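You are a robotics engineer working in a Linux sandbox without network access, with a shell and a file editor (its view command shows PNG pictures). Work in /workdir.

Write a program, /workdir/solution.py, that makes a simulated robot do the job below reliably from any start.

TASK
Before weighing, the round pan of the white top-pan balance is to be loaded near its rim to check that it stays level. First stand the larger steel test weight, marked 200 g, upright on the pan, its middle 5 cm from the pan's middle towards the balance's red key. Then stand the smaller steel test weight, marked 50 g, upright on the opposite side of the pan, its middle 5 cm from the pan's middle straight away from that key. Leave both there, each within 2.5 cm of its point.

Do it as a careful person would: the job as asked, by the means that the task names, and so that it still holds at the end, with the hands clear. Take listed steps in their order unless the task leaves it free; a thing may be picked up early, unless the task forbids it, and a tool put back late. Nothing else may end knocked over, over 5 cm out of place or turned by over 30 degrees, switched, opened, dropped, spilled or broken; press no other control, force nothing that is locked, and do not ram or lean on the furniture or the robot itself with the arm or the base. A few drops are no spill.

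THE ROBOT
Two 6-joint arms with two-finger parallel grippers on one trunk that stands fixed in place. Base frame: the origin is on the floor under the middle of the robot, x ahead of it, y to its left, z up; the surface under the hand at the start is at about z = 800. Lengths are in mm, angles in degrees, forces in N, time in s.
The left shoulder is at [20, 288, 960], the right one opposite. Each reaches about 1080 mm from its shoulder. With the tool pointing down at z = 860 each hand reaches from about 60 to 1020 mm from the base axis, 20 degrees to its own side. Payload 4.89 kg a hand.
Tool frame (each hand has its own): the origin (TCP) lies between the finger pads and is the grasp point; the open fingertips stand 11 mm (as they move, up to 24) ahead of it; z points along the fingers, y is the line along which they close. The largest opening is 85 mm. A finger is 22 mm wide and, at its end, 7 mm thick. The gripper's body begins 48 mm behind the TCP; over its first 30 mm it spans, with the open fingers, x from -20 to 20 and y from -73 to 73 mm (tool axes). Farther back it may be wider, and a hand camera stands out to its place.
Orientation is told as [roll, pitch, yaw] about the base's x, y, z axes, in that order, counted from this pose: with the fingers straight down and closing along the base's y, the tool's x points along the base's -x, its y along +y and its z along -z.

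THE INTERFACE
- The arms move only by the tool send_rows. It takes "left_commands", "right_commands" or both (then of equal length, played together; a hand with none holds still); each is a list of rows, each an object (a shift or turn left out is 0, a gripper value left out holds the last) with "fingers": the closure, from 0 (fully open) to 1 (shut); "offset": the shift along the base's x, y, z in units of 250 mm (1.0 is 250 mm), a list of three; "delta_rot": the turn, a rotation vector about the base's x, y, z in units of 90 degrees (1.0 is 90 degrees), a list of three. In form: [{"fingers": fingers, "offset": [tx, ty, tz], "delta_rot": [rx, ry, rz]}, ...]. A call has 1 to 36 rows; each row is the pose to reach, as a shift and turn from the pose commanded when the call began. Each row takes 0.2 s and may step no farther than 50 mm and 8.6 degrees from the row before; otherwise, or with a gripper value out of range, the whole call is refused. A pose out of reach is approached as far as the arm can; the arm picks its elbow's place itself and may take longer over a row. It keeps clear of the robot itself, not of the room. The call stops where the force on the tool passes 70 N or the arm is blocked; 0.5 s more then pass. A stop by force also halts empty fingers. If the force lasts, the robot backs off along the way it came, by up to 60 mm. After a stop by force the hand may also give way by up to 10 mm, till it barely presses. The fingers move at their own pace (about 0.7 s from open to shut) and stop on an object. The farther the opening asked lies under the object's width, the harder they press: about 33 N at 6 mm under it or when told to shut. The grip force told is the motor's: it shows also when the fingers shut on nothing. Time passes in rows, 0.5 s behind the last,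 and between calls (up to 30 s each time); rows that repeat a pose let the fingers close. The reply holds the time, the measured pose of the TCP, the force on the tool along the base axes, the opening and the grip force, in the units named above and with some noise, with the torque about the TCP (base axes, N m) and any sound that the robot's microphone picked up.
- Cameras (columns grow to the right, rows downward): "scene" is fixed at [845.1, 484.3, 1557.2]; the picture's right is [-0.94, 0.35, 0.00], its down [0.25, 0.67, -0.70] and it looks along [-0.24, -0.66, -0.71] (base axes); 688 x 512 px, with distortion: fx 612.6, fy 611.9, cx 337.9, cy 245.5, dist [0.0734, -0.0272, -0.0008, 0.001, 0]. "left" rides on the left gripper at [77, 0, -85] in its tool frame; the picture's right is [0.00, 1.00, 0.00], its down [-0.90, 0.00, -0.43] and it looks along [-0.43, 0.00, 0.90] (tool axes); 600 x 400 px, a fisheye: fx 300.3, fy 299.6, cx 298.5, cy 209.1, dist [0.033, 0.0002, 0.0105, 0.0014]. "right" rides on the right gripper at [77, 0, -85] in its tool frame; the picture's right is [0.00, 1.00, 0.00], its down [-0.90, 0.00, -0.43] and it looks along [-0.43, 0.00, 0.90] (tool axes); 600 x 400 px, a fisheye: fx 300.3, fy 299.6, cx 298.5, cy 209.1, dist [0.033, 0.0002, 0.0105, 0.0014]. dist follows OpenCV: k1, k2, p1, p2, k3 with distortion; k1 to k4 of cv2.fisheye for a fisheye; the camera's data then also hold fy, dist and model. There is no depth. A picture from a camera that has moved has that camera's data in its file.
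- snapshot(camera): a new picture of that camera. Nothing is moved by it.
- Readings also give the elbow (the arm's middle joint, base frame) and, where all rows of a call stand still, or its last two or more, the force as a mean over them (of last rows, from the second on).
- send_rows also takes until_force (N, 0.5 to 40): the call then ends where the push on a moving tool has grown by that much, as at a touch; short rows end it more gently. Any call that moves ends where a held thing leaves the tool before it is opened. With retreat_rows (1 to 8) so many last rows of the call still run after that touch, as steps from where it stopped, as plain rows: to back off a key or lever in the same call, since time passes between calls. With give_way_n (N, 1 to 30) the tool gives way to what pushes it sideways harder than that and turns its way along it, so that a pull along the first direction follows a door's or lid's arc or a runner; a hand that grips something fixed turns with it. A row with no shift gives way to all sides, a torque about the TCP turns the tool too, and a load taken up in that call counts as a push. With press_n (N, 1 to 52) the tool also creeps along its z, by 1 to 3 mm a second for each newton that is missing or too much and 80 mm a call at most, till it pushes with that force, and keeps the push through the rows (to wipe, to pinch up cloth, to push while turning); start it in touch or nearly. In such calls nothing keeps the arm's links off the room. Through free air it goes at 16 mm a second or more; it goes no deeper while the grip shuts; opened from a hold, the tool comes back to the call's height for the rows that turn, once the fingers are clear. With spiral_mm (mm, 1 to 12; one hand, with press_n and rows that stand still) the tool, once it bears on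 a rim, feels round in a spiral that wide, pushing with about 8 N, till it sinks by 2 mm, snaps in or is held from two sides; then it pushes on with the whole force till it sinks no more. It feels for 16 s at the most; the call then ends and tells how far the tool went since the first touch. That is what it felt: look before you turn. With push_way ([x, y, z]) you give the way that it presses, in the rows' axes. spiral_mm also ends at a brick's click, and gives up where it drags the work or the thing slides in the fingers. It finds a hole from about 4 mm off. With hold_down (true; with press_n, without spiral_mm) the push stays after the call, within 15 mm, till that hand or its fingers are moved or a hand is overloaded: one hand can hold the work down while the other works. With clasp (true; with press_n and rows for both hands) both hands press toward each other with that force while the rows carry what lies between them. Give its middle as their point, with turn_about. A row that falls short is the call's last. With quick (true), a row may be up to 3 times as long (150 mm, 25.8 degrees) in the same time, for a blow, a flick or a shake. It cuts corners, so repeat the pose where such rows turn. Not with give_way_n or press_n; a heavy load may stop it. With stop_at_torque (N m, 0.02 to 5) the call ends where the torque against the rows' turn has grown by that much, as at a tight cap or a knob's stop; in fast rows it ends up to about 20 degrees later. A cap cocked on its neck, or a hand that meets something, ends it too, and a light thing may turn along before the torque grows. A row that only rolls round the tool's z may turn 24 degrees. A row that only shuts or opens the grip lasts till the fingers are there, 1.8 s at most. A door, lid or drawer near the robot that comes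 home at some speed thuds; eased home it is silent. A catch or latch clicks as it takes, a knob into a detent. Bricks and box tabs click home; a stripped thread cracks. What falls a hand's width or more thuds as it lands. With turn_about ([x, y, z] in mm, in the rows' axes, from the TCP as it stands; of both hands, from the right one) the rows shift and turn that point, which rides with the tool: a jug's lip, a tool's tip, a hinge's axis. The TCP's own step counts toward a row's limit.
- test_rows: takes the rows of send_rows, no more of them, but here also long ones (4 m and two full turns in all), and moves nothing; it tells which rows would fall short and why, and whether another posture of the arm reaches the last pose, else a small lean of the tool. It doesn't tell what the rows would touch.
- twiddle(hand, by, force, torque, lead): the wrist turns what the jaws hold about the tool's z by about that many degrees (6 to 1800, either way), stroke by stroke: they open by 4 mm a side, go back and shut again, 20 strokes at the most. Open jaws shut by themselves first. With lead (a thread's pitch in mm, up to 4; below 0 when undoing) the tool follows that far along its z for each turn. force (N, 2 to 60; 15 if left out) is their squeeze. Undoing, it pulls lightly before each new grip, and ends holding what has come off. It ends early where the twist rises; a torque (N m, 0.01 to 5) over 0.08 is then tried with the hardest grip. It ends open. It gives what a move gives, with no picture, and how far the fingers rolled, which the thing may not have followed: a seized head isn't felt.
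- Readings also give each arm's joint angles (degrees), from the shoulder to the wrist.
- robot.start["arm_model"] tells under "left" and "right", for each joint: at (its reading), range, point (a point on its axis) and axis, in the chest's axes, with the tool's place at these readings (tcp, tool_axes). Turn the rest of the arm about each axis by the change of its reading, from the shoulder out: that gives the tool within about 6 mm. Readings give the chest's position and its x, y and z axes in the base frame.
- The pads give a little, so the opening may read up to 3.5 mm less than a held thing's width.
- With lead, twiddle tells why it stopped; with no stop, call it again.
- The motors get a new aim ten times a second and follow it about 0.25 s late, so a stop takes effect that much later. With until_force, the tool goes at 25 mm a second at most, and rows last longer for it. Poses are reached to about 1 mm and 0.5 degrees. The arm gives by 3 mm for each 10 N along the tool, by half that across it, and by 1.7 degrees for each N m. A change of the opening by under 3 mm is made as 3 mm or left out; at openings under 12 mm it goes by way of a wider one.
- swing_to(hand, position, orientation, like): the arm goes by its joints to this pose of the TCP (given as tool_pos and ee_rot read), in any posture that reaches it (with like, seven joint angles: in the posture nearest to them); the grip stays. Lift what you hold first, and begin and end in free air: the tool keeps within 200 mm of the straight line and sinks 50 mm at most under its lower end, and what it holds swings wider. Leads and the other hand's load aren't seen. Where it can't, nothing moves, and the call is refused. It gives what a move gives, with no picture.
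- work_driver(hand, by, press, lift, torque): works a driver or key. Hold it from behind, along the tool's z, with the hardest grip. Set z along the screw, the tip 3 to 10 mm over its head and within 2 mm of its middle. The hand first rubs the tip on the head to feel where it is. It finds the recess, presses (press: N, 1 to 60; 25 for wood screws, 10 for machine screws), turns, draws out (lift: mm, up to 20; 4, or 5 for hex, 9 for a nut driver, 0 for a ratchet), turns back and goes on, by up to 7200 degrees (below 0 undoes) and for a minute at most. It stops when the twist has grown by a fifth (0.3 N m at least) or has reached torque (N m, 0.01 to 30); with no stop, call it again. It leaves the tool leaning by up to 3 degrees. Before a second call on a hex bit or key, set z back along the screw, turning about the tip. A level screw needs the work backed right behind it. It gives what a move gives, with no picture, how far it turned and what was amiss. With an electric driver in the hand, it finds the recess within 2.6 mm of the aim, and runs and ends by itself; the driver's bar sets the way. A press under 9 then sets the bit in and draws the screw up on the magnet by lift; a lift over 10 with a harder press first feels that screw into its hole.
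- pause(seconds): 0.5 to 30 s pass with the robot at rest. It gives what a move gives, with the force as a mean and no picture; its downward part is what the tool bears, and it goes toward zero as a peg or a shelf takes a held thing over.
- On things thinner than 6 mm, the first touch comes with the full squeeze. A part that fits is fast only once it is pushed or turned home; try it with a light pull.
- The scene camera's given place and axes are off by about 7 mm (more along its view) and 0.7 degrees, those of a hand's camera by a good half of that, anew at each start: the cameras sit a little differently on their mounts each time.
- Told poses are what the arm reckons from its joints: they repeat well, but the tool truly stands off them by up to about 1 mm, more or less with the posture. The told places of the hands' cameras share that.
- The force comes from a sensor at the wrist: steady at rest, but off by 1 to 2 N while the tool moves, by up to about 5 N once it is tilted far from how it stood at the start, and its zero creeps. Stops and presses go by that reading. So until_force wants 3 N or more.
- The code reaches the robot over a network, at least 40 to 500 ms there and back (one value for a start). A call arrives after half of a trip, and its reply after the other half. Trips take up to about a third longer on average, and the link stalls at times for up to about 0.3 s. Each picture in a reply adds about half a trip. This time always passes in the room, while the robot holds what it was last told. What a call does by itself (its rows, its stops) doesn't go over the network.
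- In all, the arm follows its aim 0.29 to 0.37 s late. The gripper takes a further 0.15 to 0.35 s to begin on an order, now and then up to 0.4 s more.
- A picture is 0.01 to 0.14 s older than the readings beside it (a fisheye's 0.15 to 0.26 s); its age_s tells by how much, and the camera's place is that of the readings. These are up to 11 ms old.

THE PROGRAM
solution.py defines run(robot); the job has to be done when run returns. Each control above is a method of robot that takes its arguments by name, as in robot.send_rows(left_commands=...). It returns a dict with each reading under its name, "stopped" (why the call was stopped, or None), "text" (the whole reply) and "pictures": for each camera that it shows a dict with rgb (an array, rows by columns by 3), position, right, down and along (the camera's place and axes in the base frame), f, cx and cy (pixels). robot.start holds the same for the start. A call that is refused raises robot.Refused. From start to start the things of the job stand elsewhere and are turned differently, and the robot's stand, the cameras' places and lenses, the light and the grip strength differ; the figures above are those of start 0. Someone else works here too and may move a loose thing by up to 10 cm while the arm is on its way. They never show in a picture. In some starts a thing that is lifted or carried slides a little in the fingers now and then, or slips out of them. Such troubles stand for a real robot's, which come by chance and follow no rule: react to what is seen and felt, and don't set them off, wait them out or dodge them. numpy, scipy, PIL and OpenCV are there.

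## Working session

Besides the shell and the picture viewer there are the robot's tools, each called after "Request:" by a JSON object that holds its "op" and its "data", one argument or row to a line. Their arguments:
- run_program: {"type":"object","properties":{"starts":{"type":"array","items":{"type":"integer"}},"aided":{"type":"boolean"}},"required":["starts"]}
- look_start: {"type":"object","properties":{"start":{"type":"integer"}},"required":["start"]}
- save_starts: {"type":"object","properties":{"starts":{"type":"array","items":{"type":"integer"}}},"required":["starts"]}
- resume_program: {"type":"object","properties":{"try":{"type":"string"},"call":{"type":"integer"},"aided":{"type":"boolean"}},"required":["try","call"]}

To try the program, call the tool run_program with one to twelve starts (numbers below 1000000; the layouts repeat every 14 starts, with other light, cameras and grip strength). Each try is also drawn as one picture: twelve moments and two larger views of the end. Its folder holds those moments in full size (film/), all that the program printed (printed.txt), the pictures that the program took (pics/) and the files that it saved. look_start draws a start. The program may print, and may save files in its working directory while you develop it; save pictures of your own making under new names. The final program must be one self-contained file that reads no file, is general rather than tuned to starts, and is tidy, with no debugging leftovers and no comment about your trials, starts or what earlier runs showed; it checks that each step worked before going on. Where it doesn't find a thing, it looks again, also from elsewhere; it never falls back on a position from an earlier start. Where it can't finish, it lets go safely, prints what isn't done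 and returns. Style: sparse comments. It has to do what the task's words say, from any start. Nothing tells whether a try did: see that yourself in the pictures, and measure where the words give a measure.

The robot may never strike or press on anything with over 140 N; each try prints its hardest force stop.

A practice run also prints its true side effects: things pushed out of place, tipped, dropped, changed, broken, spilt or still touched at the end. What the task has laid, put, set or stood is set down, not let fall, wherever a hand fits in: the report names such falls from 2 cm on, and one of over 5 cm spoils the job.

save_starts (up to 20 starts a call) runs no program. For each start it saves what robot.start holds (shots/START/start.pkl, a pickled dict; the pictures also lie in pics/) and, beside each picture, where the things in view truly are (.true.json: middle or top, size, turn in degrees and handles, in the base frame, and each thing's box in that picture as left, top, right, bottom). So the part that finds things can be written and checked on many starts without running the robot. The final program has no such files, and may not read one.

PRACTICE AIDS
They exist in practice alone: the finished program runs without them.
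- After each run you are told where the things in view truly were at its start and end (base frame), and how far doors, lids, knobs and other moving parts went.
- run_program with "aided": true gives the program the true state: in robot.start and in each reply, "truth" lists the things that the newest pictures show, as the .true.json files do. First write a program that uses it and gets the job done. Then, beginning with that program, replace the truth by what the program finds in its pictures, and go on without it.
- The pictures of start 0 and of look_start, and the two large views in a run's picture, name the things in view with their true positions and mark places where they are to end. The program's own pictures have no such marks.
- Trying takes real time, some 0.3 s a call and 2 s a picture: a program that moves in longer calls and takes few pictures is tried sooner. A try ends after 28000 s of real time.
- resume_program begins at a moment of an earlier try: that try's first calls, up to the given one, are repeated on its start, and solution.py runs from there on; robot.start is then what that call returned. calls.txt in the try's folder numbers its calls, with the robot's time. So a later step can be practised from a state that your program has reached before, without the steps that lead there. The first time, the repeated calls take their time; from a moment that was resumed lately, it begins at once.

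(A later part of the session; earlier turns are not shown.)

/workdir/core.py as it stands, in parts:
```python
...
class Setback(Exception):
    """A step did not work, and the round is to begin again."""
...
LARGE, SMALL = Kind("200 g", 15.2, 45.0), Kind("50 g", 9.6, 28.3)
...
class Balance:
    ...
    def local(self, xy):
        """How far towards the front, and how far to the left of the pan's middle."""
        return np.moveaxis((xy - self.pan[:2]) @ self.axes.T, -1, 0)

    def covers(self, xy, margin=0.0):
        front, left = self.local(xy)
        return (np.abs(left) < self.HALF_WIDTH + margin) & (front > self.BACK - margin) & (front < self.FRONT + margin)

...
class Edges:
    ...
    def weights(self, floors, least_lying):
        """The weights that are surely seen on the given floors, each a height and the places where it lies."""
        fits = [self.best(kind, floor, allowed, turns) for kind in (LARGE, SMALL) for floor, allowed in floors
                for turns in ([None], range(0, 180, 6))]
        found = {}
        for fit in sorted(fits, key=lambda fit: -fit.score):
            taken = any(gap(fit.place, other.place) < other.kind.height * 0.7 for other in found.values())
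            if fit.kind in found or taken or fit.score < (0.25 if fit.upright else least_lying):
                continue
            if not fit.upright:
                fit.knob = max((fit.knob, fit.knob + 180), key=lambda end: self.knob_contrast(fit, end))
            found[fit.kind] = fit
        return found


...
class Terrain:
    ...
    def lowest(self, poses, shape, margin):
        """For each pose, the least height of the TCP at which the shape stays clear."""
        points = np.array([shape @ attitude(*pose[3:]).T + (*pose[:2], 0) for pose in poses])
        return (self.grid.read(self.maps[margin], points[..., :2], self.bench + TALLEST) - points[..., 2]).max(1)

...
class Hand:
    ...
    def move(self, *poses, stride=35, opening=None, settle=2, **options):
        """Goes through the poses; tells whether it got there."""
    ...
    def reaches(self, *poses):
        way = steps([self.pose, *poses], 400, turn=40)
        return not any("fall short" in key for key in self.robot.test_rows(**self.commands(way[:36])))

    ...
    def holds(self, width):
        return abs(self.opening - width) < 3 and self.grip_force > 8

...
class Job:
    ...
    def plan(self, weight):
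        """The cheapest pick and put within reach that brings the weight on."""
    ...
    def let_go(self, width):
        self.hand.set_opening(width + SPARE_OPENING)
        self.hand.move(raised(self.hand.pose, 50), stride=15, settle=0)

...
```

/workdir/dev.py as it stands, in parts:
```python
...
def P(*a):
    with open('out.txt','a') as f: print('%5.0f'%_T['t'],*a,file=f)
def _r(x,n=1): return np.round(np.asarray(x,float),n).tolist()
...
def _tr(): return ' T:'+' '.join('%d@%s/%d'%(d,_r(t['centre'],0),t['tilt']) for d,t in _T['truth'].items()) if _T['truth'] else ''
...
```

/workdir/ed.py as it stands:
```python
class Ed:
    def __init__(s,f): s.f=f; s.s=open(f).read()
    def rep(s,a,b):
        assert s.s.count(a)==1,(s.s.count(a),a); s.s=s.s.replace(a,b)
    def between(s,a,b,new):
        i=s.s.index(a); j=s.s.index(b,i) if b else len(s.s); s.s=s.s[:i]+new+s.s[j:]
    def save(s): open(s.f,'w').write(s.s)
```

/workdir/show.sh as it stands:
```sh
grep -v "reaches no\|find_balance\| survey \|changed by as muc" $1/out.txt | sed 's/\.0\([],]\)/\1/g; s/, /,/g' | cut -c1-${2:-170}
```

Request:
{"op": "run_program", "data": {
  "starts": [20,21,22,23,24,25,26,27],
  "aided": true
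}}

```text
start 20: the program ran to its end; ended at 233 s after 224 calls; force stops 0; side effects: none; picture: runs/010_start20/film.png
truly, at the start (base frame, mm): test weight middle [514.0, -54.0, 822.0], turned -130.0 degrees; top pan balance pan top [870.0, 0.0, 872.0], turned -90.0 degrees; test weight middle [644.0, -239.0, 814.0], turned 91.0 degrees; sample bottle cap middle [685.0, -140.0, 897.0], turned -90.0 degrees; acidity meter electrode holder middle [854.0, -383.0, 1052.0], slid to 0.1 (shut 0.0, open 110.0); glass beaker middle [695.0, -230.0, 836.0], turned -90.0 degrees; glass beaker middle [695.0, -320.0, 836.0], turned -90.0 degrees; sample bottle middle [685.0, -140.0, 851.0], turned -90.0 degrees; acidity meter cal key middle [792.0, -290.0, 842.0], slid to -0.0 (shut 0.0, open 3.0); acidity meter read key middle [792.0, -250.0, 842.0], slid to -0.0 (shut 0.0, open 3.0); glass beaker middle [695.0, -410.0, 836.0], turned -90.0 degrees; acidity meter power key middle [792.0, -210.0, 842.0], slid to -0.0 (shut 0.0, open 3.0); mortar middle [660.0, 170.0, 832.0], turned -90.0 degrees; top pan balance cal key middle [711.0, -65.0, 839.0], slid to -0.0 (shut 0.0, open 3.0); top pan balance power key middle [711.0, 65.0, 839.0], slid to -0.0 (shut 0.0, open 3.0); glass beaker middle [710.0, -500.0, 847.0], turned -90.0 degrees
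truly, at the end (base frame, mm): test weight middle [825.0, 19.0, 894.0], turned -136.0 degrees; top pan balance pan top [870.0, 0.0, 872.0], turned -90.0 degrees; test weight middle [916.0, -19.0, 886.0], turned 101.0 degrees; mortar middle [660.0, 170.0, 832.0], turned -90.0 degrees; pestle middle [603.0, 330.0, 817.0], turned -82.0 degrees; top pan balance power key middle [711.0, 65.0, 839.0], slid to -0.0 (shut 0.0, open 3.0); top pan balance tare key middle [711.0, 0.0, 839.0], slid to -0.0 (shut 0.0, open 3.0); tag printer print key middle [790.0, 285.0, 890.0], slid to -0.0 (shut 0.0, open 3.0); top pan balance cal key middle [711.0, -65.0, 839.0], slid to -0.0 (shut 0.0, open 3.0); sample bottle cap middle [685.0, -140.0, 897.0], turned -90.0 degrees; lab towel middle [486.0, 467.0, 801.0], its own corners [[392.0, 607.0, 802.0], [398.0, 331.0, 802.0], [572.0, 330.0, 801.0], [565.0, 606.0, 801.0]], 100% lying open; tag printer power key middle [790.0, 360.0, 890.0], slid to -0.0 (shut 0.0, open 3.0); sample bottle middle [685.0, -140.0, 851.0], turned -90.0 degrees; top pan balance middle [830.0, 0.0, 836.0], turned -90.0 degrees
truly, parts that move: acidity meter electrode holder slides from 0 (shut) to 110 (open) mm: 0.1 at the start, 0.1 to 0.1 on the way, 0.1 at the end; acidity meter cal key slides from 0 (shut) to 3 (open) mm: -0 at the start, -0 to -0 on the way, -0 at the end; acidity meter read key slides from 0 (shut) to 3 (open) mm: -0 at the start, -0 to -0 on the way, -0 at the end; acidity meter power key slides from 0 (shut) to 3 (open) mm: -0 at the start, -0 to -0 on the way, -0 at the end; top pan balance cal key slides from 0 (shut) to 3 (open) mm: -0 at the start, -0 to -0 on the way, -0 at the end; top pan balance power key slides from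 0 (shut) to 3 (open) mm: -0 at the start, -0 to -0 on the way, -0 at the end; top pan balance tare key slides from 0 (shut) to 3 (open) mm: -0 at the start, -0 to -0 on the way, -0 at the end; tag printer print key slides from 0 (shut) to 3 (open) mm: -0 at the start, -0 to -0 on the way, -0 at the end
Both weights stand at their points on the pan.

start 21: the program ran to its end; ended at 268 s after 222 calls; force stops 0; side effects: none; picture: runs/010_start21/film.png
truly, at the start (base frame, mm): test weight middle [454.0, -143.0, 822.0], turned -114.0 degrees; top pan balance pan top [870.0, 0.0, 872.0], turned -90.0 degrees; test weight middle [627.0, -278.0, 814.0], turned 105.0 degrees; glass beaker middle [695.0, -320.0, 836.0], turned -90.0 degrees; glass beaker middle [695.0, -410.0, 836.0], turned -90.0 degrees; acidity meter electrode holder middle [854.0, -383.0, 1052.0], slid to 0.1 (shut 0.0, open 110.0); glass beaker middle [695.0, -230.0, 836.0], turned -90.0 degrees; sample bottle cap middle [685.0, -140.0, 897.0], turned -90.0 degrees; glass beaker middle [710.0, -500.0, 847.0], turned -90.0 degrees; acidity meter cal key middle [792.0, -290.0, 842.0], slid to -0.0 (shut 0.0, open 3.0); acidity meter read key middle [792.0, -250.0, 842.0], slid to -0.0 (shut 0.0, open 3.0); sample bottle middle [685.0, -140.0, 851.0], turned -90.0 degrees; mortar middle [660.0, 170.0, 832.0], turned -90.0 degrees; hotplate stirrer heat dial middle [716.0, -595.0, 860.0], turned to 0.0 degrees (shut 0.0, open 240.0); acidity meter power key middle [792.0, -210.0, 842.0], slid to -0.0 (shut 0.0, open 3.0); top pan balance power key middle [711.0, 65.0, 839.0], slid to -0.0 (shut 0.0, open 3.0)
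truly, at the end (base frame, mm): test weight middle [824.0, 19.0, 894.0], turned -119.0 degrees; top pan balance pan top [870.0, 0.0, 872.0], turned -90.0 degrees; test weight middle [916.0, -20.0, 886.0], turned 100.0 degrees; mortar middle [660.0, 170.0, 832.0], turned -90.0 degrees; top pan balance power key middle [711.0, 65.0, 839.0], slid to -0.0 (shut 0.0, open 3.0); pestle middle [603.0, 330.0, 817.0], turned -82.0 degrees; top pan balance tare key middle [711.0, 0.0, 839.0], slid to -0.0 (shut 0.0, open 3.0); tag printer print key middle [790.0, 285.0, 890.0], slid to -0.0 (shut 0.0, open 3.0); top pan balance cal key middle [711.0, -65.0, 839.0], slid to -0.0 (shut 0.0, open 3.0); sample bottle cap middle [685.0, -140.0, 897.0], turned -90.0 degrees; lab towel middle [486.0, 468.0, 801.0], its own corners [[392.0, 607.0, 802.0], [398.0, 332.0, 802.0], [571.0, 331.0, 801.0], [565.0, 606.0, 801.0]], 100% lying open; tag printer power key middle [790.0, 360.0, 890.0], slid to -0.0 (shut 0.0, open 3.0); sample bottle middle [685.0, -140.0, 851.0], turned -90.0 degrees; top pan balance middle [830.0, 0.0, 836.0], turned -90.0 degrees
truly, parts that move: acidity meter electrode holder slides from 0 (shut) to 110 (open) mm: 0.1 at the start, 0.1 to 0.1 on the way, 0.1 at the end; acidity meter cal key slides from 0 (shut) to 3 (open) mm: -0 at the start, -0 to -0 on the way, -0 at the end; acidity meter read key slides from 0 (shut) to 3 (open) mm: -0 at the start, -0 to -0 on the way, -0 at the end; hotplate stirrer heat dial turns from 0 (shut) to 240 (open) degrees: 0 at the start, 0 to 0 on the way, 0 at the end; acidity meter power key slides from 0 (shut) to 3 (open) mm: -0 at the start, -0 to -0 on the way, -0 at the end; top pan balance power key slides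 from 0 (shut) to 3 (open) mm: -0 at the start, -0 to -0 on the way, -0 at the end; top pan balance tare key slides from 0 (shut) to 3 (open) mm: -0 at the start, -0 to -0 on the way, -0 at the end; tag printer print key slides from 0 (shut) to 3 (open) mm: -0 at the start, -0 to -0 on the way, -0 at the end
Both weights stand at their points on the pan.

start 22: the program ran to its end; ended at 290 s after 224 calls; force stops 0; side effects: none; picture: runs/010_start22/film.png
truly, at the start (base frame, mm): test weight middle [485.0, 6.0, 822.0], turned 119.0 degrees; top pan balance pan top [820.0, 0.0, 872.0], turned -90.0 degrees; test weight middle [515.0, -172.0, 814.0], turned 148.0 degrees; acidity meter electrode holder middle [804.0, -383.0, 1052.0], slid to 0.1 (shut 0.0, open 110.0); sample bottle cap middle [635.0, -140.0, 897.0], turned -90.0 degrees; glass beaker middle [645.0, -320.0, 836.0], turned -90.0 degrees; glass beaker middle [645.0, -410.0, 836.0], turned -90.0 degrees; mortar middle [610.0, 170.0, 832.0], turned -90.0 degrees; glass beaker middle [645.0, -230.0, 836.0], turned -90.0 degrees; acidity meter cal key middle [742.0, -290.0, 842.0], slid to -0.0 (shut 0.0, open 3.0); top pan balance power key middle [661.0, 65.0, 839.0], slid to -0.0 (shut 0.0, open 3.0); acidity meter read key middle [742.0, -250.0, 842.0], slid to -0.0 (shut 0.0, open 3.0); acidity meter power key middle [742.0, -210.0, 842.0], slid to -0.0 (shut 0.0, open 3.0); glass beaker middle [660.0, -500.0, 847.0], turned -90.0 degrees; sample bottle middle [635.0, -140.0, 851.0], turned -90.0 degrees; tag printer print key middle [740.0, 285.0, 890.0], slid to -0.0 (shut 0.0, open 3.0)
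truly, at the end (base frame, mm): test weight middle [773.0, 19.0, 894.0], turned 113.0 degrees; top pan balance pan top [820.0, 0.0, 872.0], turned -90.0 degrees; test weight middle [865.0, -19.0, 886.0], turned 143.0 degrees; mortar middle [610.0, 170.0, 832.0], turned -90.0 degrees; top pan balance power key middle [661.0, 65.0, 839.0], slid to -0.0 (shut 0.0, open 3.0); pestle middle [553.0, 330.0, 817.0], turned -82.0 degrees; top pan balance tare key middle [661.0, 0.0, 839.0], slid to -0.0 (shut 0.0, open 3.0); tag printer print key middle [740.0, 285.0, 890.0], slid to -0.0 (shut 0.0, open 3.0); top pan balance cal key middle [661.0, -65.0, 839.0], slid to -0.0 (shut 0.0, open 3.0); sample bottle cap middle [635.0, -140.0, 897.0], turned -90.0 degrees; tag printer power key middle [740.0, 360.0, 890.0], slid to -0.0 (shut 0.0, open 3.0); sample bottle middle [635.0, -140.0, 851.0], turned -90.0 degrees; lab towel middle [436.0, 467.0, 801.0], its own corners [[342.0, 607.0, 802.0], [348.0, 331.0, 802.0], [522.0, 330.0, 801.0], [515.0, 606.0, 801.0]], 100% lying open; top pan balance middle [780.0, 0.0, 836.0], turned -90.0 degrees; tag printer lid middle [835.0, 320.0, 921.0], turned to -0.0 degrees (shut 0.0, open 100.0); tag printer middle [773.0, 320.0, 848.0], turned -90.0 degrees
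truly, parts that move: acidity meter electrode holder slides from 0 (shut) to 110 (open) mm: 0.1 at the start, 0.1 to 0.1 on the way, 0.1 at the end; acidity meter cal key slides from 0 (shut) to 3 (open) mm: -0 at the start, -0 to -0 on the way, -0 at the end; top pan balance power key slides from 0 (shut) to 3 (open) mm: -0 at the start, -0 to -0 on the way, -0 at the end; acidity meter read key slides from 0 (shut) to 3 (open) mm: -0 at the start, -0 to -0 on the way, -0 at the end; acidity meter power key slides from 0 (shut) to 3 (open) mm: -0 at the start, -0 to -0 on the way, -0 at the end; tag printer print key slides from 0 (shut) to 3 (open) mm: -0 at the start, -0 to -0 on the way, -0 at the end; top pan balance tare key slides from 0 (shut) to 3 (open) mm: -0 at the start, -0 to -0 on the way, -0 at the end; tag printer power key slides from 0 (shut) to 3 (open) mm: -0 at the start, -0 to -0 on the way, -0 at the end
Both weights stand at their points on the pan.

start 23: the program ran to its end; ended at 265 s after 224 calls; force stops 0; side effects: none; picture: runs/010_start23/film.png
truly, at the start (base frame, mm): test weight middle [516.0, -36.0, 822.0], turned 94.0 degrees; top pan balance pan top [920.0, 100.0, 872.0], turned -90.0 degrees; test weight middle [669.0, 123.0, 814.0], turned 126.0 degrees; pestle middle [653.0, 430.0, 817.0], turned -82.0 degrees; mortar middle [710.0, 270.0, 832.0], turned -90.0 degrees; tag printer print key middle [840.0, 385.0, 890.0], slid to -0.0 (shut 0.0, open 3.0); tag printer power key middle [840.0, 460.0, 890.0], slid to -0.0 (shut 0.0, open 3.0); pellet press pump lever middle [821.0, 615.0, 1009.0], turned to -0.0 degrees (shut 0.0, open 28.0); lab towel middle [536.0, 567.0, 801.0], its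 own corners [[442.0, 707.0, 802.0], [448.0, 431.0, 802.0], [622.0, 430.0, 801.0], [615.0, 706.0, 801.0]], 100% lying open; sample bottle cap middle [735.0, -40.0, 897.0], turned -90.0 degrees; pellet die middle [680.0, 650.0, 835.0], turned -90.0 degrees; tag printer lid middle [935.0, 420.0, 921.0], turned to -0.0 degrees (shut 0.0, open 100.0); top pan balance power key middle [761.0, 165.0, 839.0], slid to -0.0 (shut 0.0, open 3.0); glass beaker middle [745.0, -220.0, 836.0], turned -90.0 degrees; glass beaker middle [745.0, -130.0, 836.0], turned -90.0 degrees; tag printer middle [873.0, 420.0, 848.0], turned -90.0 degrees
truly, at the end (base frame, mm): test weight middle [873.0, 119.0, 894.0], turned 90.0 degrees; top pan balance pan top [920.0, 100.0, 872.0], turned -90.0 degrees; test weight middle [966.0, 81.0, 886.0], turned 121.0 degrees; mortar middle [710.0, 270.0, 832.0], turned -90.0 degrees; sample bottle cap middle [735.0, -40.0, 897.0], turned -90.0 degrees; top pan balance power key middle [761.0, 165.0, 839.0], slid to -0.0 (shut 0.0, open 3.0); top pan balance tare key middle [761.0, 100.0, 839.0], slid to -0.0 (shut 0.0, open 3.0); top pan balance cal key middle [761.0, 35.0, 839.0], slid to -0.0 (shut 0.0, open 3.0); sample bottle middle [735.0, -40.0, 851.0], turned -90.0 degrees; pestle middle [653.0, 430.0, 817.0], turned -82.0 degrees; glass beaker middle [745.0, -130.0, 836.0], turned -90.0 degrees
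truly, parts that move: tag printer print key slides from 0 (shut) to 3 (open) mm: -0 at the start, -0 to -0 on the way, -0 at the end; tag printer power key slides from 0 (shut) to 3 (open) mm: -0 at the start, -0 to -0 on the way, -0 at the end; pellet press pump lever turns from 0 (shut) to 28 (open) degrees: -0 at the start, -0 to -0 on the way, -0 at the end; tag printer lid turns from 0 (shut) to 100 (open) degrees: -0 at the start, -0 to -0 on the way, -0 at the end; top pan balance power key slides from 0 (shut) to 3 (open) mm: -0 at the start, -0 to -0 on the way, -0 at the end; pellet press release valve turns from 0 (shut) to 90 (open) degrees: 90 at the start, 90 to 90 on the way, 90 at the end; top pan balance tare key slides from 0 (shut) to 3 (open) mm: -0 at the start, -0 to -0 on the way, -0 at the end; top pan balance cal key slides from 0 (shut) to 3 (open) mm: -0 at the start, -0 to -0 on the way, -0 at the end
Both weights stand at their points on the pan.

start 24: the program ran to its end; ended at 246 s after 225 calls; force stops 0; side effects: none; picture: runs/010_start24/film.png
truly, at the start (base frame, mm): test weight middle [559.0, -173.0, 822.0], turned -5.0 degrees; top pan balance pan top [920.0, 50.0, 872.0], turned -90.0 degrees; test weight middle [463.0, -311.0, 814.0], turned -94.0 degrees; mortar middle [710.0, 220.0, 832.0], turned -90.0 degrees; glass beaker middle [745.0, -360.0, 836.0], turned -90.0 degrees; glass beaker middle [745.0, -270.0, 836.0], turned -90.0 degrees; top pan balance power key middle [761.0, 115.0, 839.0], slid to -0.0 (shut 0.0, open 3.0); top pan balance tare key middle [761.0, 50.0, 839.0], slid to -0.0 (shut 0.0, open 3.0); glass beaker middle [760.0, -450.0, 847.0], turned -90.0 degrees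; sample bottle cap middle [735.0, -90.0, 897.0], turned -90.0 degrees; acidity meter electrode holder middle [904.0, -333.0, 1052.0], slid to 0.1 (shut 0.0, open 110.0); glass beaker middle [745.0, -180.0, 836.0], turned -90.0 degrees; pestle middle [653.0, 380.0, 817.0], turned -82.0 degrees; top pan balance cal key middle [761.0, -15.0, 839.0], slid to -0.0 (shut 0.0, open 3.0); hotplate stirrer heat dial middle [766.0, -545.0, 860.0], turned to 0.0 degrees (shut 0.0, open 240.0); tag printer print key middle [840.0, 335.0, 890.0], slid to -0.0 (shut 0.0, open 3.0)
truly, at the end (base frame, mm): test weight middle [874.0, 67.0, 894.0], turned -11.0 degrees; top pan balance pan top [920.0, 50.0, 872.0], turned -90.0 degrees; test weight middle [966.0, 29.0, 886.0], turned -100.0 degrees; mortar middle [710.0, 220.0, 832.0], turned -90.0 degrees; top pan balance power key middle [761.0, 115.0, 839.0], slid to -0.0 (shut 0.0, open 3.0); top pan balance tare key middle [761.0, 50.0, 839.0], slid to -0.0 (shut 0.0, open 3.0); pestle middle [653.0, 380.0, 817.0], turned -82.0 degrees; sample bottle cap middle [735.0, -90.0, 897.0], turned -90.0 degrees; top pan balance cal key middle [761.0, -15.0, 839.0], slid to -0.0 (shut 0.0, open 3.0); sample bottle middle [735.0, -90.0, 851.0], turned -90.0 degrees; tag printer print key middle [840.0, 335.0, 890.0], slid to -0.0 (shut 0.0, open 3.0); lab towel middle [536.0, 518.0, 801.0], its own corners [[442.0, 657.0, 802.0], [448.0, 382.0, 802.0], [621.0, 381.0, 801.0], [615.0, 656.0, 801.0]], 100% lying open
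truly, parts that move: top pan balance power key slides from 0 (shut) to 3 (open) mm: -0 at the start, -0 to -0 on the way, -0 at the end; top pan balance tare key slides from 0 (shut) to 3 (open) mm: -0 at the start, -0 to -0 on the way, -0 at the end; acidity meter electrode holder slides from 0 (shut) to 110 (open) mm: 0.1 at the start, 0.1 to 0.1 on the way, 0.1 at the end; top pan balance cal key slides from 0 (shut) to 3 (open) mm: -0 at the start, -0 to -0 on the way, -0 at the end; hotplate stirrer heat dial turns from 0 (shut) to 240 (open) degrees: 0 at the start, 0 to 0 on the way, 0 at the end; tag printer print key slides from 0 (shut) to 3 (open) mm: -0 at the start, -0 to -0 on the way, -0 at the end; acidity meter power key slides from 0 (shut) to 3 (open) mm: -0 at the start, -0 to -0 on the way, -0 at the end; acidity meter read key slides from 0 (shut) to 3 (open) mm: -0 at the start, -0 to -0 on the way, -0 at the end
Both weights stand at their points on the pan.

start 25: the program ran to its end; ended at 319 s after 318 calls; force stops 0; side effects: none; picture: runs/010_start25/film.png
truly, at the start (base frame, mm): test weight middle [444.0, -88.0, 822.0], turned -58.0 degrees; top pan balance pan top [870.0, 50.0, 872.0], turned -90.0 degrees; test weight middle [550.0, -171.0, 814.0], turned 83.0 degrees; mortar middle [660.0, 220.0, 832.0], turned -90.0 degrees; top pan balance power key middle [711.0, 115.0, 839.0], slid to -0.0 (shut 0.0, open 3.0); sample bottle cap middle [685.0, -90.0, 897.0], turned -90.0 degrees; glass beaker middle [695.0, -270.0, 836.0], turned -90.0 degrees; top pan balance tare key middle [711.0, 50.0, 839.0], slid to -0.0 (shut 0.0, open 3.0); glass beaker middle [695.0, -360.0, 836.0], turned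 -90.0 degrees; acidity meter electrode holder middle [854.0, -333.0, 1052.0], slid to 0.1 (shut 0.0, open 110.0); glass beaker middle [695.0, -180.0, 836.0], turned -90.0 degrees; top pan balance cal key middle [711.0, -15.0, 839.0], slid to -0.0 (shut 0.0, open 3.0); tag printer print key middle [790.0, 335.0, 890.0], slid to -0.0 (shut 0.0, open 3.0); glass beaker middle [710.0, -450.0, 847.0], turned -90.0 degrees; pestle middle [603.0, 380.0, 817.0], turned -82.0 degrees; sample bottle middle [685.0, -90.0, 851.0], turned -90.0 degrees
truly, at the end (base frame, mm): test weight middle [824.0, 67.0, 894.0], turned -64.0 degrees; top pan balance pan top [870.0, 50.0, 872.0], turned -90.0 degrees; test weight middle [917.0, 29.0, 886.0], turned 72.0 degrees; mortar middle [660.0, 220.0, 832.0], turned -90.0 degrees; top pan balance power key middle [711.0, 115.0, 839.0], slid to -0.0 (shut 0.0, open 3.0); top pan balance tare key middle [711.0, 50.0, 839.0], slid to -0.0 (shut 0.0, open 3.0); sample bottle cap middle [685.0, -90.0, 897.0], turned -90.0 degrees; top pan balance cal key middle [711.0, -15.0, 839.0], slid to -0.0 (shut 0.0, open 3.0); pestle middle [603.0, 380.0, 817.0], turned -82.0 degrees; sample bottle middle [685.0, -90.0, 851.0], turned -90.0 degrees; tag printer print key middle [790.0, 335.0, 890.0], slid to -0.0 (shut 0.0, open 3.0); top pan balance middle [830.0, 50.0, 836.0], turned -90.0 degrees; tag printer power key middle [790.0, 410.0, 890.0], slid to -0.0 (shut 0.0, open 3.0); lab towel middle [486.0, 517.0, 801.0], its own corners [[392.0, 657.0, 802.0], [398.0, 381.0, 802.0], [572.0, 380.0, 801.0], [565.0, 656.0, 801.0]], 100% lying open
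truly, parts that move: top pan balance power key slides from 0 (shut) to 3 (open) mm: -0 at the start, -0 to -0 on the way, -0 at the end; top pan balance tare key slides from 0 (shut) to 3 (open) mm: -0 at the start, -0 to -0 on the way, -0 at the end; acidity meter electrode holder slides from 0 (shut) to 110 (open) mm: 0.1 at the start, 0.1 to 0.1 on the way, 0.1 at the end; top pan balance cal key slides from 0 (shut) to 3 (open) mm: -0 at the start, -0 to -0 on the way, -0 at the end; tag printer print key slides from 0 (shut) to 3 (open) mm: -0 at the start, -0 to -0 on the way, -0 at the end; tag printer power key slides from 0 (shut) to 3 (open) mm: -0 at the start, -0 to -0 on the way, -0 at the end; acidity meter power key slides from 0 (shut) to 3 (open) mm: -0 at the start, -0 to -0 on the way, -0 at the end; acidity meter read key slides from 0 (shut) to 3 (open) mm: -0 at the start, -0 to -0 on the way, -0 at the end
The 50 g weight: it slipped out of the fingers. Looking again.
Both weights stand at their points on the pan.

start 26: the program ran to its end; ended at 245 s after 224 calls; force stops 0; side effects: none; picture: runs/010_start26/film.png
truly, at the start (base frame, mm): test weight middle [458.0, -92.0, 822.0], turned -101.0 degrees; top pan balance pan top [820.0, 100.0, 872.0], turned -90.0 degrees; test weight middle [354.0, -35.0, 814.0], turned -65.0 degrees; tag printer print key middle [740.0, 385.0, 890.0], slid to -0.0 (shut 0.0, open 3.0); sample bottle cap middle [635.0, -40.0, 897.0], turned -90.0 degrees; tag printer power key middle [740.0, 460.0, 890.0], slid to -0.0 (shut 0.0, open 3.0); tag printer lid middle [835.0, 420.0, 921.0], turned to -0.0 degrees (shut 0.0, open 100.0); acidity meter electrode holder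 middle [804.0, -283.0, 1052.0], slid to 0.1 (shut 0.0, open 110.0); glass beaker middle [645.0, -130.0, 836.0], turned -90.0 degrees; glass beaker middle [645.0, -220.0, 836.0], turned -90.0 degrees; mortar middle [610.0, 270.0, 832.0], turned -90.0 degrees; sample bottle middle [635.0, -40.0, 851.0], turned -90.0 degrees; acidity meter read key middle [742.0, -150.0, 842.0], slid to -0.0 (shut 0.0, open 3.0); acidity meter cal key middle [742.0, -190.0, 842.0], slid to -0.0 (shut 0.0, open 3.0); acidity meter power key middle [742.0, -110.0, 842.0], slid to -0.0 (shut 0.0, open 3.0); top pan balance power key middle [661.0, 165.0, 839.0], slid to -0.0 (shut 0.0, open 3.0)
truly, at the end (base frame, mm): test weight middle [774.0, 118.0, 894.0], turned -106.0 degrees; top pan balance pan top [820.0, 100.0, 872.0], turned -90.0 degrees; test weight middle [866.0, 79.0, 886.0], turned -70.0 degrees; top pan balance power key middle [661.0, 165.0, 839.0], slid to -0.0 (shut 0.0, open 3.0); top pan balance tare key middle [661.0, 100.0, 839.0], slid to -0.0 (shut 0.0, open 3.0); mortar middle [610.0, 270.0, 832.0], turned -90.0 degrees; sample bottle cap middle [635.0, -40.0, 897.0], turned -90.0 degrees; top pan balance cal key middle [661.0, 35.0, 839.0], slid to -0.0 (shut 0.0, open 3.0); sample bottle middle [635.0, -40.0, 851.0], turned -90.0 degrees; pestle middle [553.0, 430.0, 817.0], turned -82.0 degrees; top pan balance middle [780.0, 100.0, 836.0], turned -90.0 degrees; tag printer print key middle [740.0, 385.0, 890.0], slid to -0.0 (shut 0.0, open 3.0); glass beaker middle [645.0, -130.0, 836.0], turned -90.0 degrees; burette stopcock middle [720.0, -845.0, 1000.0], turned to 0.0 degrees (shut 0.0, open 90.0); acidity meter power key middle [742.0, -110.0,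 842.0], slid to -0.0 (shut 0.0, open 3.0); tag printer power key middle [740.0, 460.0, 890.0], slid to -0.0 (shut 0.0, open 3.0)
truly, parts that move: tag printer print key slides from 0 (shut) to 3 (open) mm: -0 at the start, -0 to -0 on the way, -0 at the end; tag printer power key slides from 0 (shut) to 3 (open) mm: -0 at the start, -0 to -0 on the way, -0 at the end; tag printer lid turns from 0 (shut) to 100 (open) degrees: -0 at the start, -0 to -0 on the way, -0 at the end; acidity meter electrode holder slides from 0 (shut) to 110 (open) mm: 0.1 at the start, 0.1 to 0.1 on the way, 0.1 at the end; acidity meter read key slides from 0 (shut) to 3 (open) mm: -0 at the start, -0 to -0 on the way, -0 at the end; acidity meter cal key slides from 0 (shut) to 3 (open) mm: -0 at the start, -0 to -0 on the way, -0 at the end; acidity meter power key slides from 0 (shut) to 3 (open) mm: -0 at the start, -0 to -0 on the way, -0 at the end; top pan balance power key slides from 0 (shut) to 3 (open) mm: -0 at the start, -0 to -0 on the way, -0 at the end
Both weights stand at their points on the pan.

start 27: the program ran to its end; ended at 324 s after 224 calls; force stops 0; side effects: none; picture: runs/010_start27/film.png
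truly, at the start (base frame, mm): test weight middle [412.0, 25.0, 822.0], turned 100.0 degrees; top pan balance pan top [870.0, 50.0, 872.0], turned -90.0 degrees; test weight middle [473.0, -183.0, 814.0], turned -2.0 degrees; acidity meter electrode holder middle [854.0, -333.0, 1052.0], slid to 0.1 (shut 0.0, open 110.0); glass beaker middle [695.0, -360.0, 836.0], turned -90.0 degrees; glass beaker middle [710.0, -450.0, 847.0], turned -90.0 degrees; mortar middle [660.0, 220.0, 832.0], turned -90.0 degrees; glass beaker middle [695.0, -270.0, 836.0], turned -90.0 degrees; top pan balance power key middle [711.0, 115.0, 839.0], slid to -0.0 (shut 0.0, open 3.0); tag printer print key middle [790.0, 335.0, 890.0], slid to -0.0 (shut 0.0, open 3.0); hotplate stirrer heat dial middle [715.0, -545.0, 860.0], turned to 0.0 degrees (shut 0.0, open 240.0); acidity meter cal key middle [792.0, -240.0, 842.0], slid to -0.0 (shut 0.0, open 3.0); top pan balance tare key middle [711.0, 50.0, 839.0], slid to -0.0 (shut 0.0, open 3.0); glass beaker middle [695.0, -180.0, 836.0], turned -90.0 degrees; acidity meter read key middle [792.0, -200.0, 842.0], slid to -0.0 (shut 0.0, open 3.0); tag printer power key middle [790.0, 410.0, 890.0], slid to -0.0 (shut 0.0, open 3.0)
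truly, at the end (base frame, mm): test weight middle [825.0, 68.0, 894.0], turned 94.0 degrees; top pan balance pan top [870.0, 50.0, 872.0], turned -90.0 degrees; test weight middle [916.0, 30.0, 886.0], turned -8.0 degrees; mortar middle [660.0, 220.0, 832.0], turned -90.0 degrees; top pan balance power key middle [711.0, 115.0, 839.0], slid to -0.0 (shut 0.0, open 3.0); top pan balance tare key middle [711.0, 50.0, 839.0], slid to -0.0 (shut 0.0, open 3.0); sample bottle cap middle [685.0, -90.0, 897.0], turned -90.0 degrees; top pan balance cal key middle [711.0, -15.0, 839.0], slid to -0.0 (shut 0.0, open 3.0); pestle middle [603.0, 380.0, 817.0], turned -82.0 degrees; sample bottle middle [685.0, -90.0, 851.0], turned -90.0 degrees; tag printer print key middle [790.0, 335.0, 890.0], slid to -0.0 (shut 0.0, open 3.0); top pan balance middle [830.0, 50.0, 836.0], turned -90.0 degrees; tag printer power key middle [790.0, 410.0, 890.0], slid to -0.0 (shut 0.0, open 3.0); lab towel middle [486.0, 517.0, 801.0], its own corners [[392.0, 657.0, 802.0], [398.0, 381.0, 802.0], [572.0, 380.0, 801.0], [565.0, 656.0, 801.0]], 100% lying open
truly, parts that move: acidity meter electrode holder slides from 0 (shut) to 110 (open) mm: 0.1 at the start, 0.1 to 0.1 on the way, 0.1 at the end; top pan balance power key slides from 0 (shut) to 3 (open) mm: -0 at the start, -0 to -0 on the way, -0 at the end; tag printer print key slides from 0 (shut) to 3 (open) mm: -0 at the start, -0 to -0 on the way, -0 at the end; hotplate stirrer heat dial turns from 0 (shut) to 240 (open) degrees: 0 at the start, 0 to 0 on the way, 0 at the end; acidity meter cal key slides from 0 (shut) to 3 (open) mm: -0 at the start, -0 to -0 on the way, -0 at the end; top pan balance tare key slides from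 0 (shut) to 3 (open) mm: -0 at the start, -0 to -0 on the way, -0 at the end; acidity meter read key slides from 0 (shut) to 3 (open) mm: -0 at the start, -0 to -0 on the way, -0 at the end; tag printer power key slides from 0 (shut) to 3 (open) mm: -0 at the start, -0 to -0 on the way, -0 at the end
Both weights stand at their points on the pan.
```

```bash
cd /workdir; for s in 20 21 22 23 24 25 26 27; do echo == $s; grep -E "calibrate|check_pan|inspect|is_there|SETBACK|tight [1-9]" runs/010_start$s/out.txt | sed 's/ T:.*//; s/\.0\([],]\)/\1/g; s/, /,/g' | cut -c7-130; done
```

```text
== 20
calibrate [2.7,1.5,5.8,-0.2,-0,0.2] 799.3 
check_pan  rej u0.16 l0.14
inspect [514,-53]: 200 g [513.9,-54.1] z799.3 up s0.55 rej u0.00 l0.00
is_there True 200 g [513.7,-53.6] z799.3 up s0.49
check_pan 200 g [824,17.7] z871.3 up s0.35 rej u0.15 l0.14
inspect [644,-239]: 50 g [643.8,-239.6] z799.3 up s0.48 rej u0.00 l0.00
plan grip [640,-240,828,0,30] tight 4 put [912,-20,900,10,30] tight 0 -> 50 g [915.7,-19.7] z871.3 up s0.00 
is_there True 50 g [644,-239.1] z799.3 up s0.39
check_pan 50 g [915.6,-20] z871.3 up s0.36; 200 g [824,17.6] z871.3 up s0.35 rej u0.15 l0.15
== 21
calibrate [2.2,2,-3.7,0,0,0.1] 798.7 
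check_pan  rej u0.13 l0.13
inspect [455,-143]: 200 g [454.7,-142.7] z798.7 up s0.50 rej u0.00 l0.00
is_there True 200 g [454.1,-142.2] z798.7 up s0.42
check_pan 200 g [823.1,18] z870.7 up s0.32 rej u0.14 l0.14
inspect [628,-278]: 50 g [627.3,-277.7] z798.7 up s0.47 rej u0.00 l0.11
is_there True 50 g [627.7,-277.6] z798.7 up s0.39
check_pan 50 g [916,-20.3] z870.7 up s0.33; 200 g [822.7,17.6] z870.7 up s0.32 rej u0.14 l0.13
== 22
calibrate [-3.9,2.1,7.6,0.4,0.1,0.2] 799.8 
check_pan  rej u0.14 l0.13
inspect [485,7]: 200 g [486.1,6.9] z799.8 up s0.55 rej u0.00 l0.00
is_there True 200 g [484.7,7.4] z799.8 up s0.42
check_pan 200 g [771.3,18.6] z871.8 up s0.38 rej u0.17 l0.14
inspect [516,-171]: 50 g [515.2,-171.8] z799.8 up s0.46 rej u0.00 l0.00
is_there True 50 g [515.5,-170.9] z799.8 up s0.40
check_pan 200 g [771.3,18.9] z871.8 up s0.37; 50 g [865.4,-18.2] z871.8 up s0.33 rej u0.15 l0.12
== 23
calibrate [1,-1.1,4,-0.4,-0.1,-0.1] 799.3 
check_pan  rej u0.14 l0.13
inspect [516,-35]: 200 g [515.4,-34.9] z799.3 up s0.46 rej u0.00 l0.00
is_there True 200 g [516.1,-36.2] z799.3 up s0.38
check_pan 200 g [871,118.6] z870.3 up s0.33 rej u0.15 l0.13
inspect [669,123]: 50 g [669.3,123.3] z799.3 up s0.34 rej u0.00 l0.00
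is_there True 50 g [668.9,123.2] z799.3 up s0.39
check_pan 200 g [873.6,120] z870.3 up s0.34; 50 g [964.8,80.6] z870.3 up s0.34 rej u0.15 l0.14
== 24
calibrate [-2.8,0.7,0.4,0.3,0.2,0] 799.4 
check_pan  rej u0.15 l0.15
inspect [559,-174]: 200 g [557.5,-174.9] z799.4 up s0.43 rej u0.00 l0.00
is_there True 200 g [558.3,-174.5] z799.4 up s0.35
check_pan 200 g [872,64.6] z870.4 up s0.43 rej u0.15 l0.13
inspect [464,-312]: 50 g [462.1,-312.4] z799.4 up s0.38 rej u0.00 l0.00
is_there True 50 g [460.4,-310.8] z799.4 up s0.32
check_pan 200 g [872,64.9] z870.4 up s0.40; 50 g [964.9,27] z870.4 up s0.33 rej u0.14 l0.14
== 25
calibrate [-3.6,0.2,0.9,0.3,0.1,-0.2] 799.4 
check_pan  rej u0.15 l0.13
inspect [445,-89]: 200 g [445.4,-89.2] z799.4 up s0.45 rej u0.00 l0.00
is_there True 200 g [444,-89.2] z799.4 up s0.38
check_pan 200 g [822.9,64.7] z870.4 up s0.36 rej u0.16 l0.13
inspect [551,-173]: 50 g [550.7,-173.1] z799.4 up s0.42 rej u0.00 l0.00
is_there True 50 g [550.7,-172] z799.4 up s0.36
SETBACK it slipped out of the fingers 
check_pan 200 g [822.8,64.6] z870.4 up s0.38 rej u0.15 l0.14
inspect [554,-165]: 50 g [553.1,-164.4] z799.4 up s0.42 rej u0.09 l0.00
is_there True 50 g [553.3,-164.3] z799.4 up s0.38
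check_pan 50 g [917.1,26.8] z871.4 up s0.40; 200 g [822.9,64.6] z871.4 up s0.38 rej u0.15 l0.16
== 26
calibrate [1.3,1.6,-5,0.3,0.1,0.5] 798.8 
check_pan  rej u0.14 l0.16
inspect [460,-94]: 200 g [457.7,-93.6] z798.8 up s0.47 rej u0.00 l0.00
is_there True 200 g [459.2,-92.8] z798.8 up s0.44
check_pan 200 g [774.7,116] z870.8 up s0.31 rej u0.15 l0.13
inspect [356,-37]: 50 g [355.8,-37.2] z798.8 up s0.41 rej u0.00 l0.00
is_there True 50 g [355.2,-35.8] z798.8 up s0.42
check_pan 50 g [867.2,77.5] z870.8 up s0.32; 200 g [774.4,115.5] z870.8 up s0.32 rej u0.14 l0.13
== 27
calibrate [0.4,2.2,1.6,0,-0.3,-0.1] 799.1 
check_pan  rej u0.15 l0.16
inspect [414,25]: 200 g [412.3,25] z799.1 up s0.51 rej u0.00 l0.00
is_there True 200 g [413.3,24.6] z799.1 up s0.38
check_pan 200 g [824.9,67.5] z870.1 up s0.38 rej u0.15 l0.14
inspect [475,-183]: 50 g [474.3,-183.8] z799.1 up s0.46 rej u0.00 l0.00
is_there True 50 g [474.1,-183.7] z799.1 up s0.37
check_pan 200 g [827.1,68.3] z870.1 up s0.39; 50 g [918.3,29.5] z870.1 up s0.36 rej u0.14 l0.14
```

```bash
cd /workdir && python - <<'E'
from ed import Ed
e=Ed('core.py')
e.rep("fit.score < (0.25 if fit.upright else least_lying)","fit.score < (0.22 if fit.upright else least_lying)")
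e.save()
E
cat > drop.py <<'E'

# ---- practice only: forced drops to exercise the recovery
_carry=Job.carry; _D={}
def _dcarry(s,plan,way):
    if 'rng' not in _D:
        _D['rng']=np.random.default_rng(int(s.robot.start['left_tool_pos'][0]*100)); _D[LARGE]=1; _D[SMALL]=2
    rng=_D['rng']; k=plan.weight.kind
    second=s.balance.covers(way[-1][:2])
    if plan.result.floor>850 and _D[k]>0 and (second or rng.random()<0.25):
        _D[k]-=1
        j=int(rng.uniform(.1,1)*len(way)) if second else int(rng.uniform(0,.4)*len(way))
        s.hand.move(*way[:j+1],stride=22,settle=0)
        if s.hand.holds(plan.width):
            p=way[j]+[0,0,3,rng.uniform(-15,50),rng.choice([-38,-38,-25,25,0])]
            p[2]=max(p[2],s.terrain.lowest([p],plan.shape,4)[0]+18)
            if p[2]>way[j][2]+20 or not s.hand.reaches(p): p=way[j]
            s.hand.move(p,settle=1); d=(way[min(j+1,len(way)-1)]-way[max(j-1,0)])*[1,1,0,0,0]; d=d/max(np.linalg.norm(d),1)*12
            s.hand.move(p+d,stride=12,opening=plan.width+12,settle=4)
            P('FORCED DROP at',_r(s.balance.local(p[:2]),0),_r(p,0),_tr())
        s.let_go(plan.width); raise Setback('dropped on purpose')
    return _carry(s,plan,way)
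Job.carry=_dcarry
E
cat > mkd.sh <<'E'
cd /workdir && cat core.py dev.py drop.py > solution.py && python -c "import solution"
E
cat > brief.sh <<'E'
grep -v "reaches no\|find_balance\| survey \|changed by as muc\| route \| carry \|calibrate\|held thing left\|is_there True" $1/out.txt | sed 's/\.0\([],]\)/\1/g; s/, /,/g; s/ z[0-9]*\.[0-9]//g; s/ s0.00//; s/ rej u0.0[0-9] l0.0[0-9]//' | awk '/check_pan|inspect/{sub(/ T:.*/,"")} {print}' | cut -c1-${2:-150}
E
sh mkd.sh
```

```text
(no output)
```

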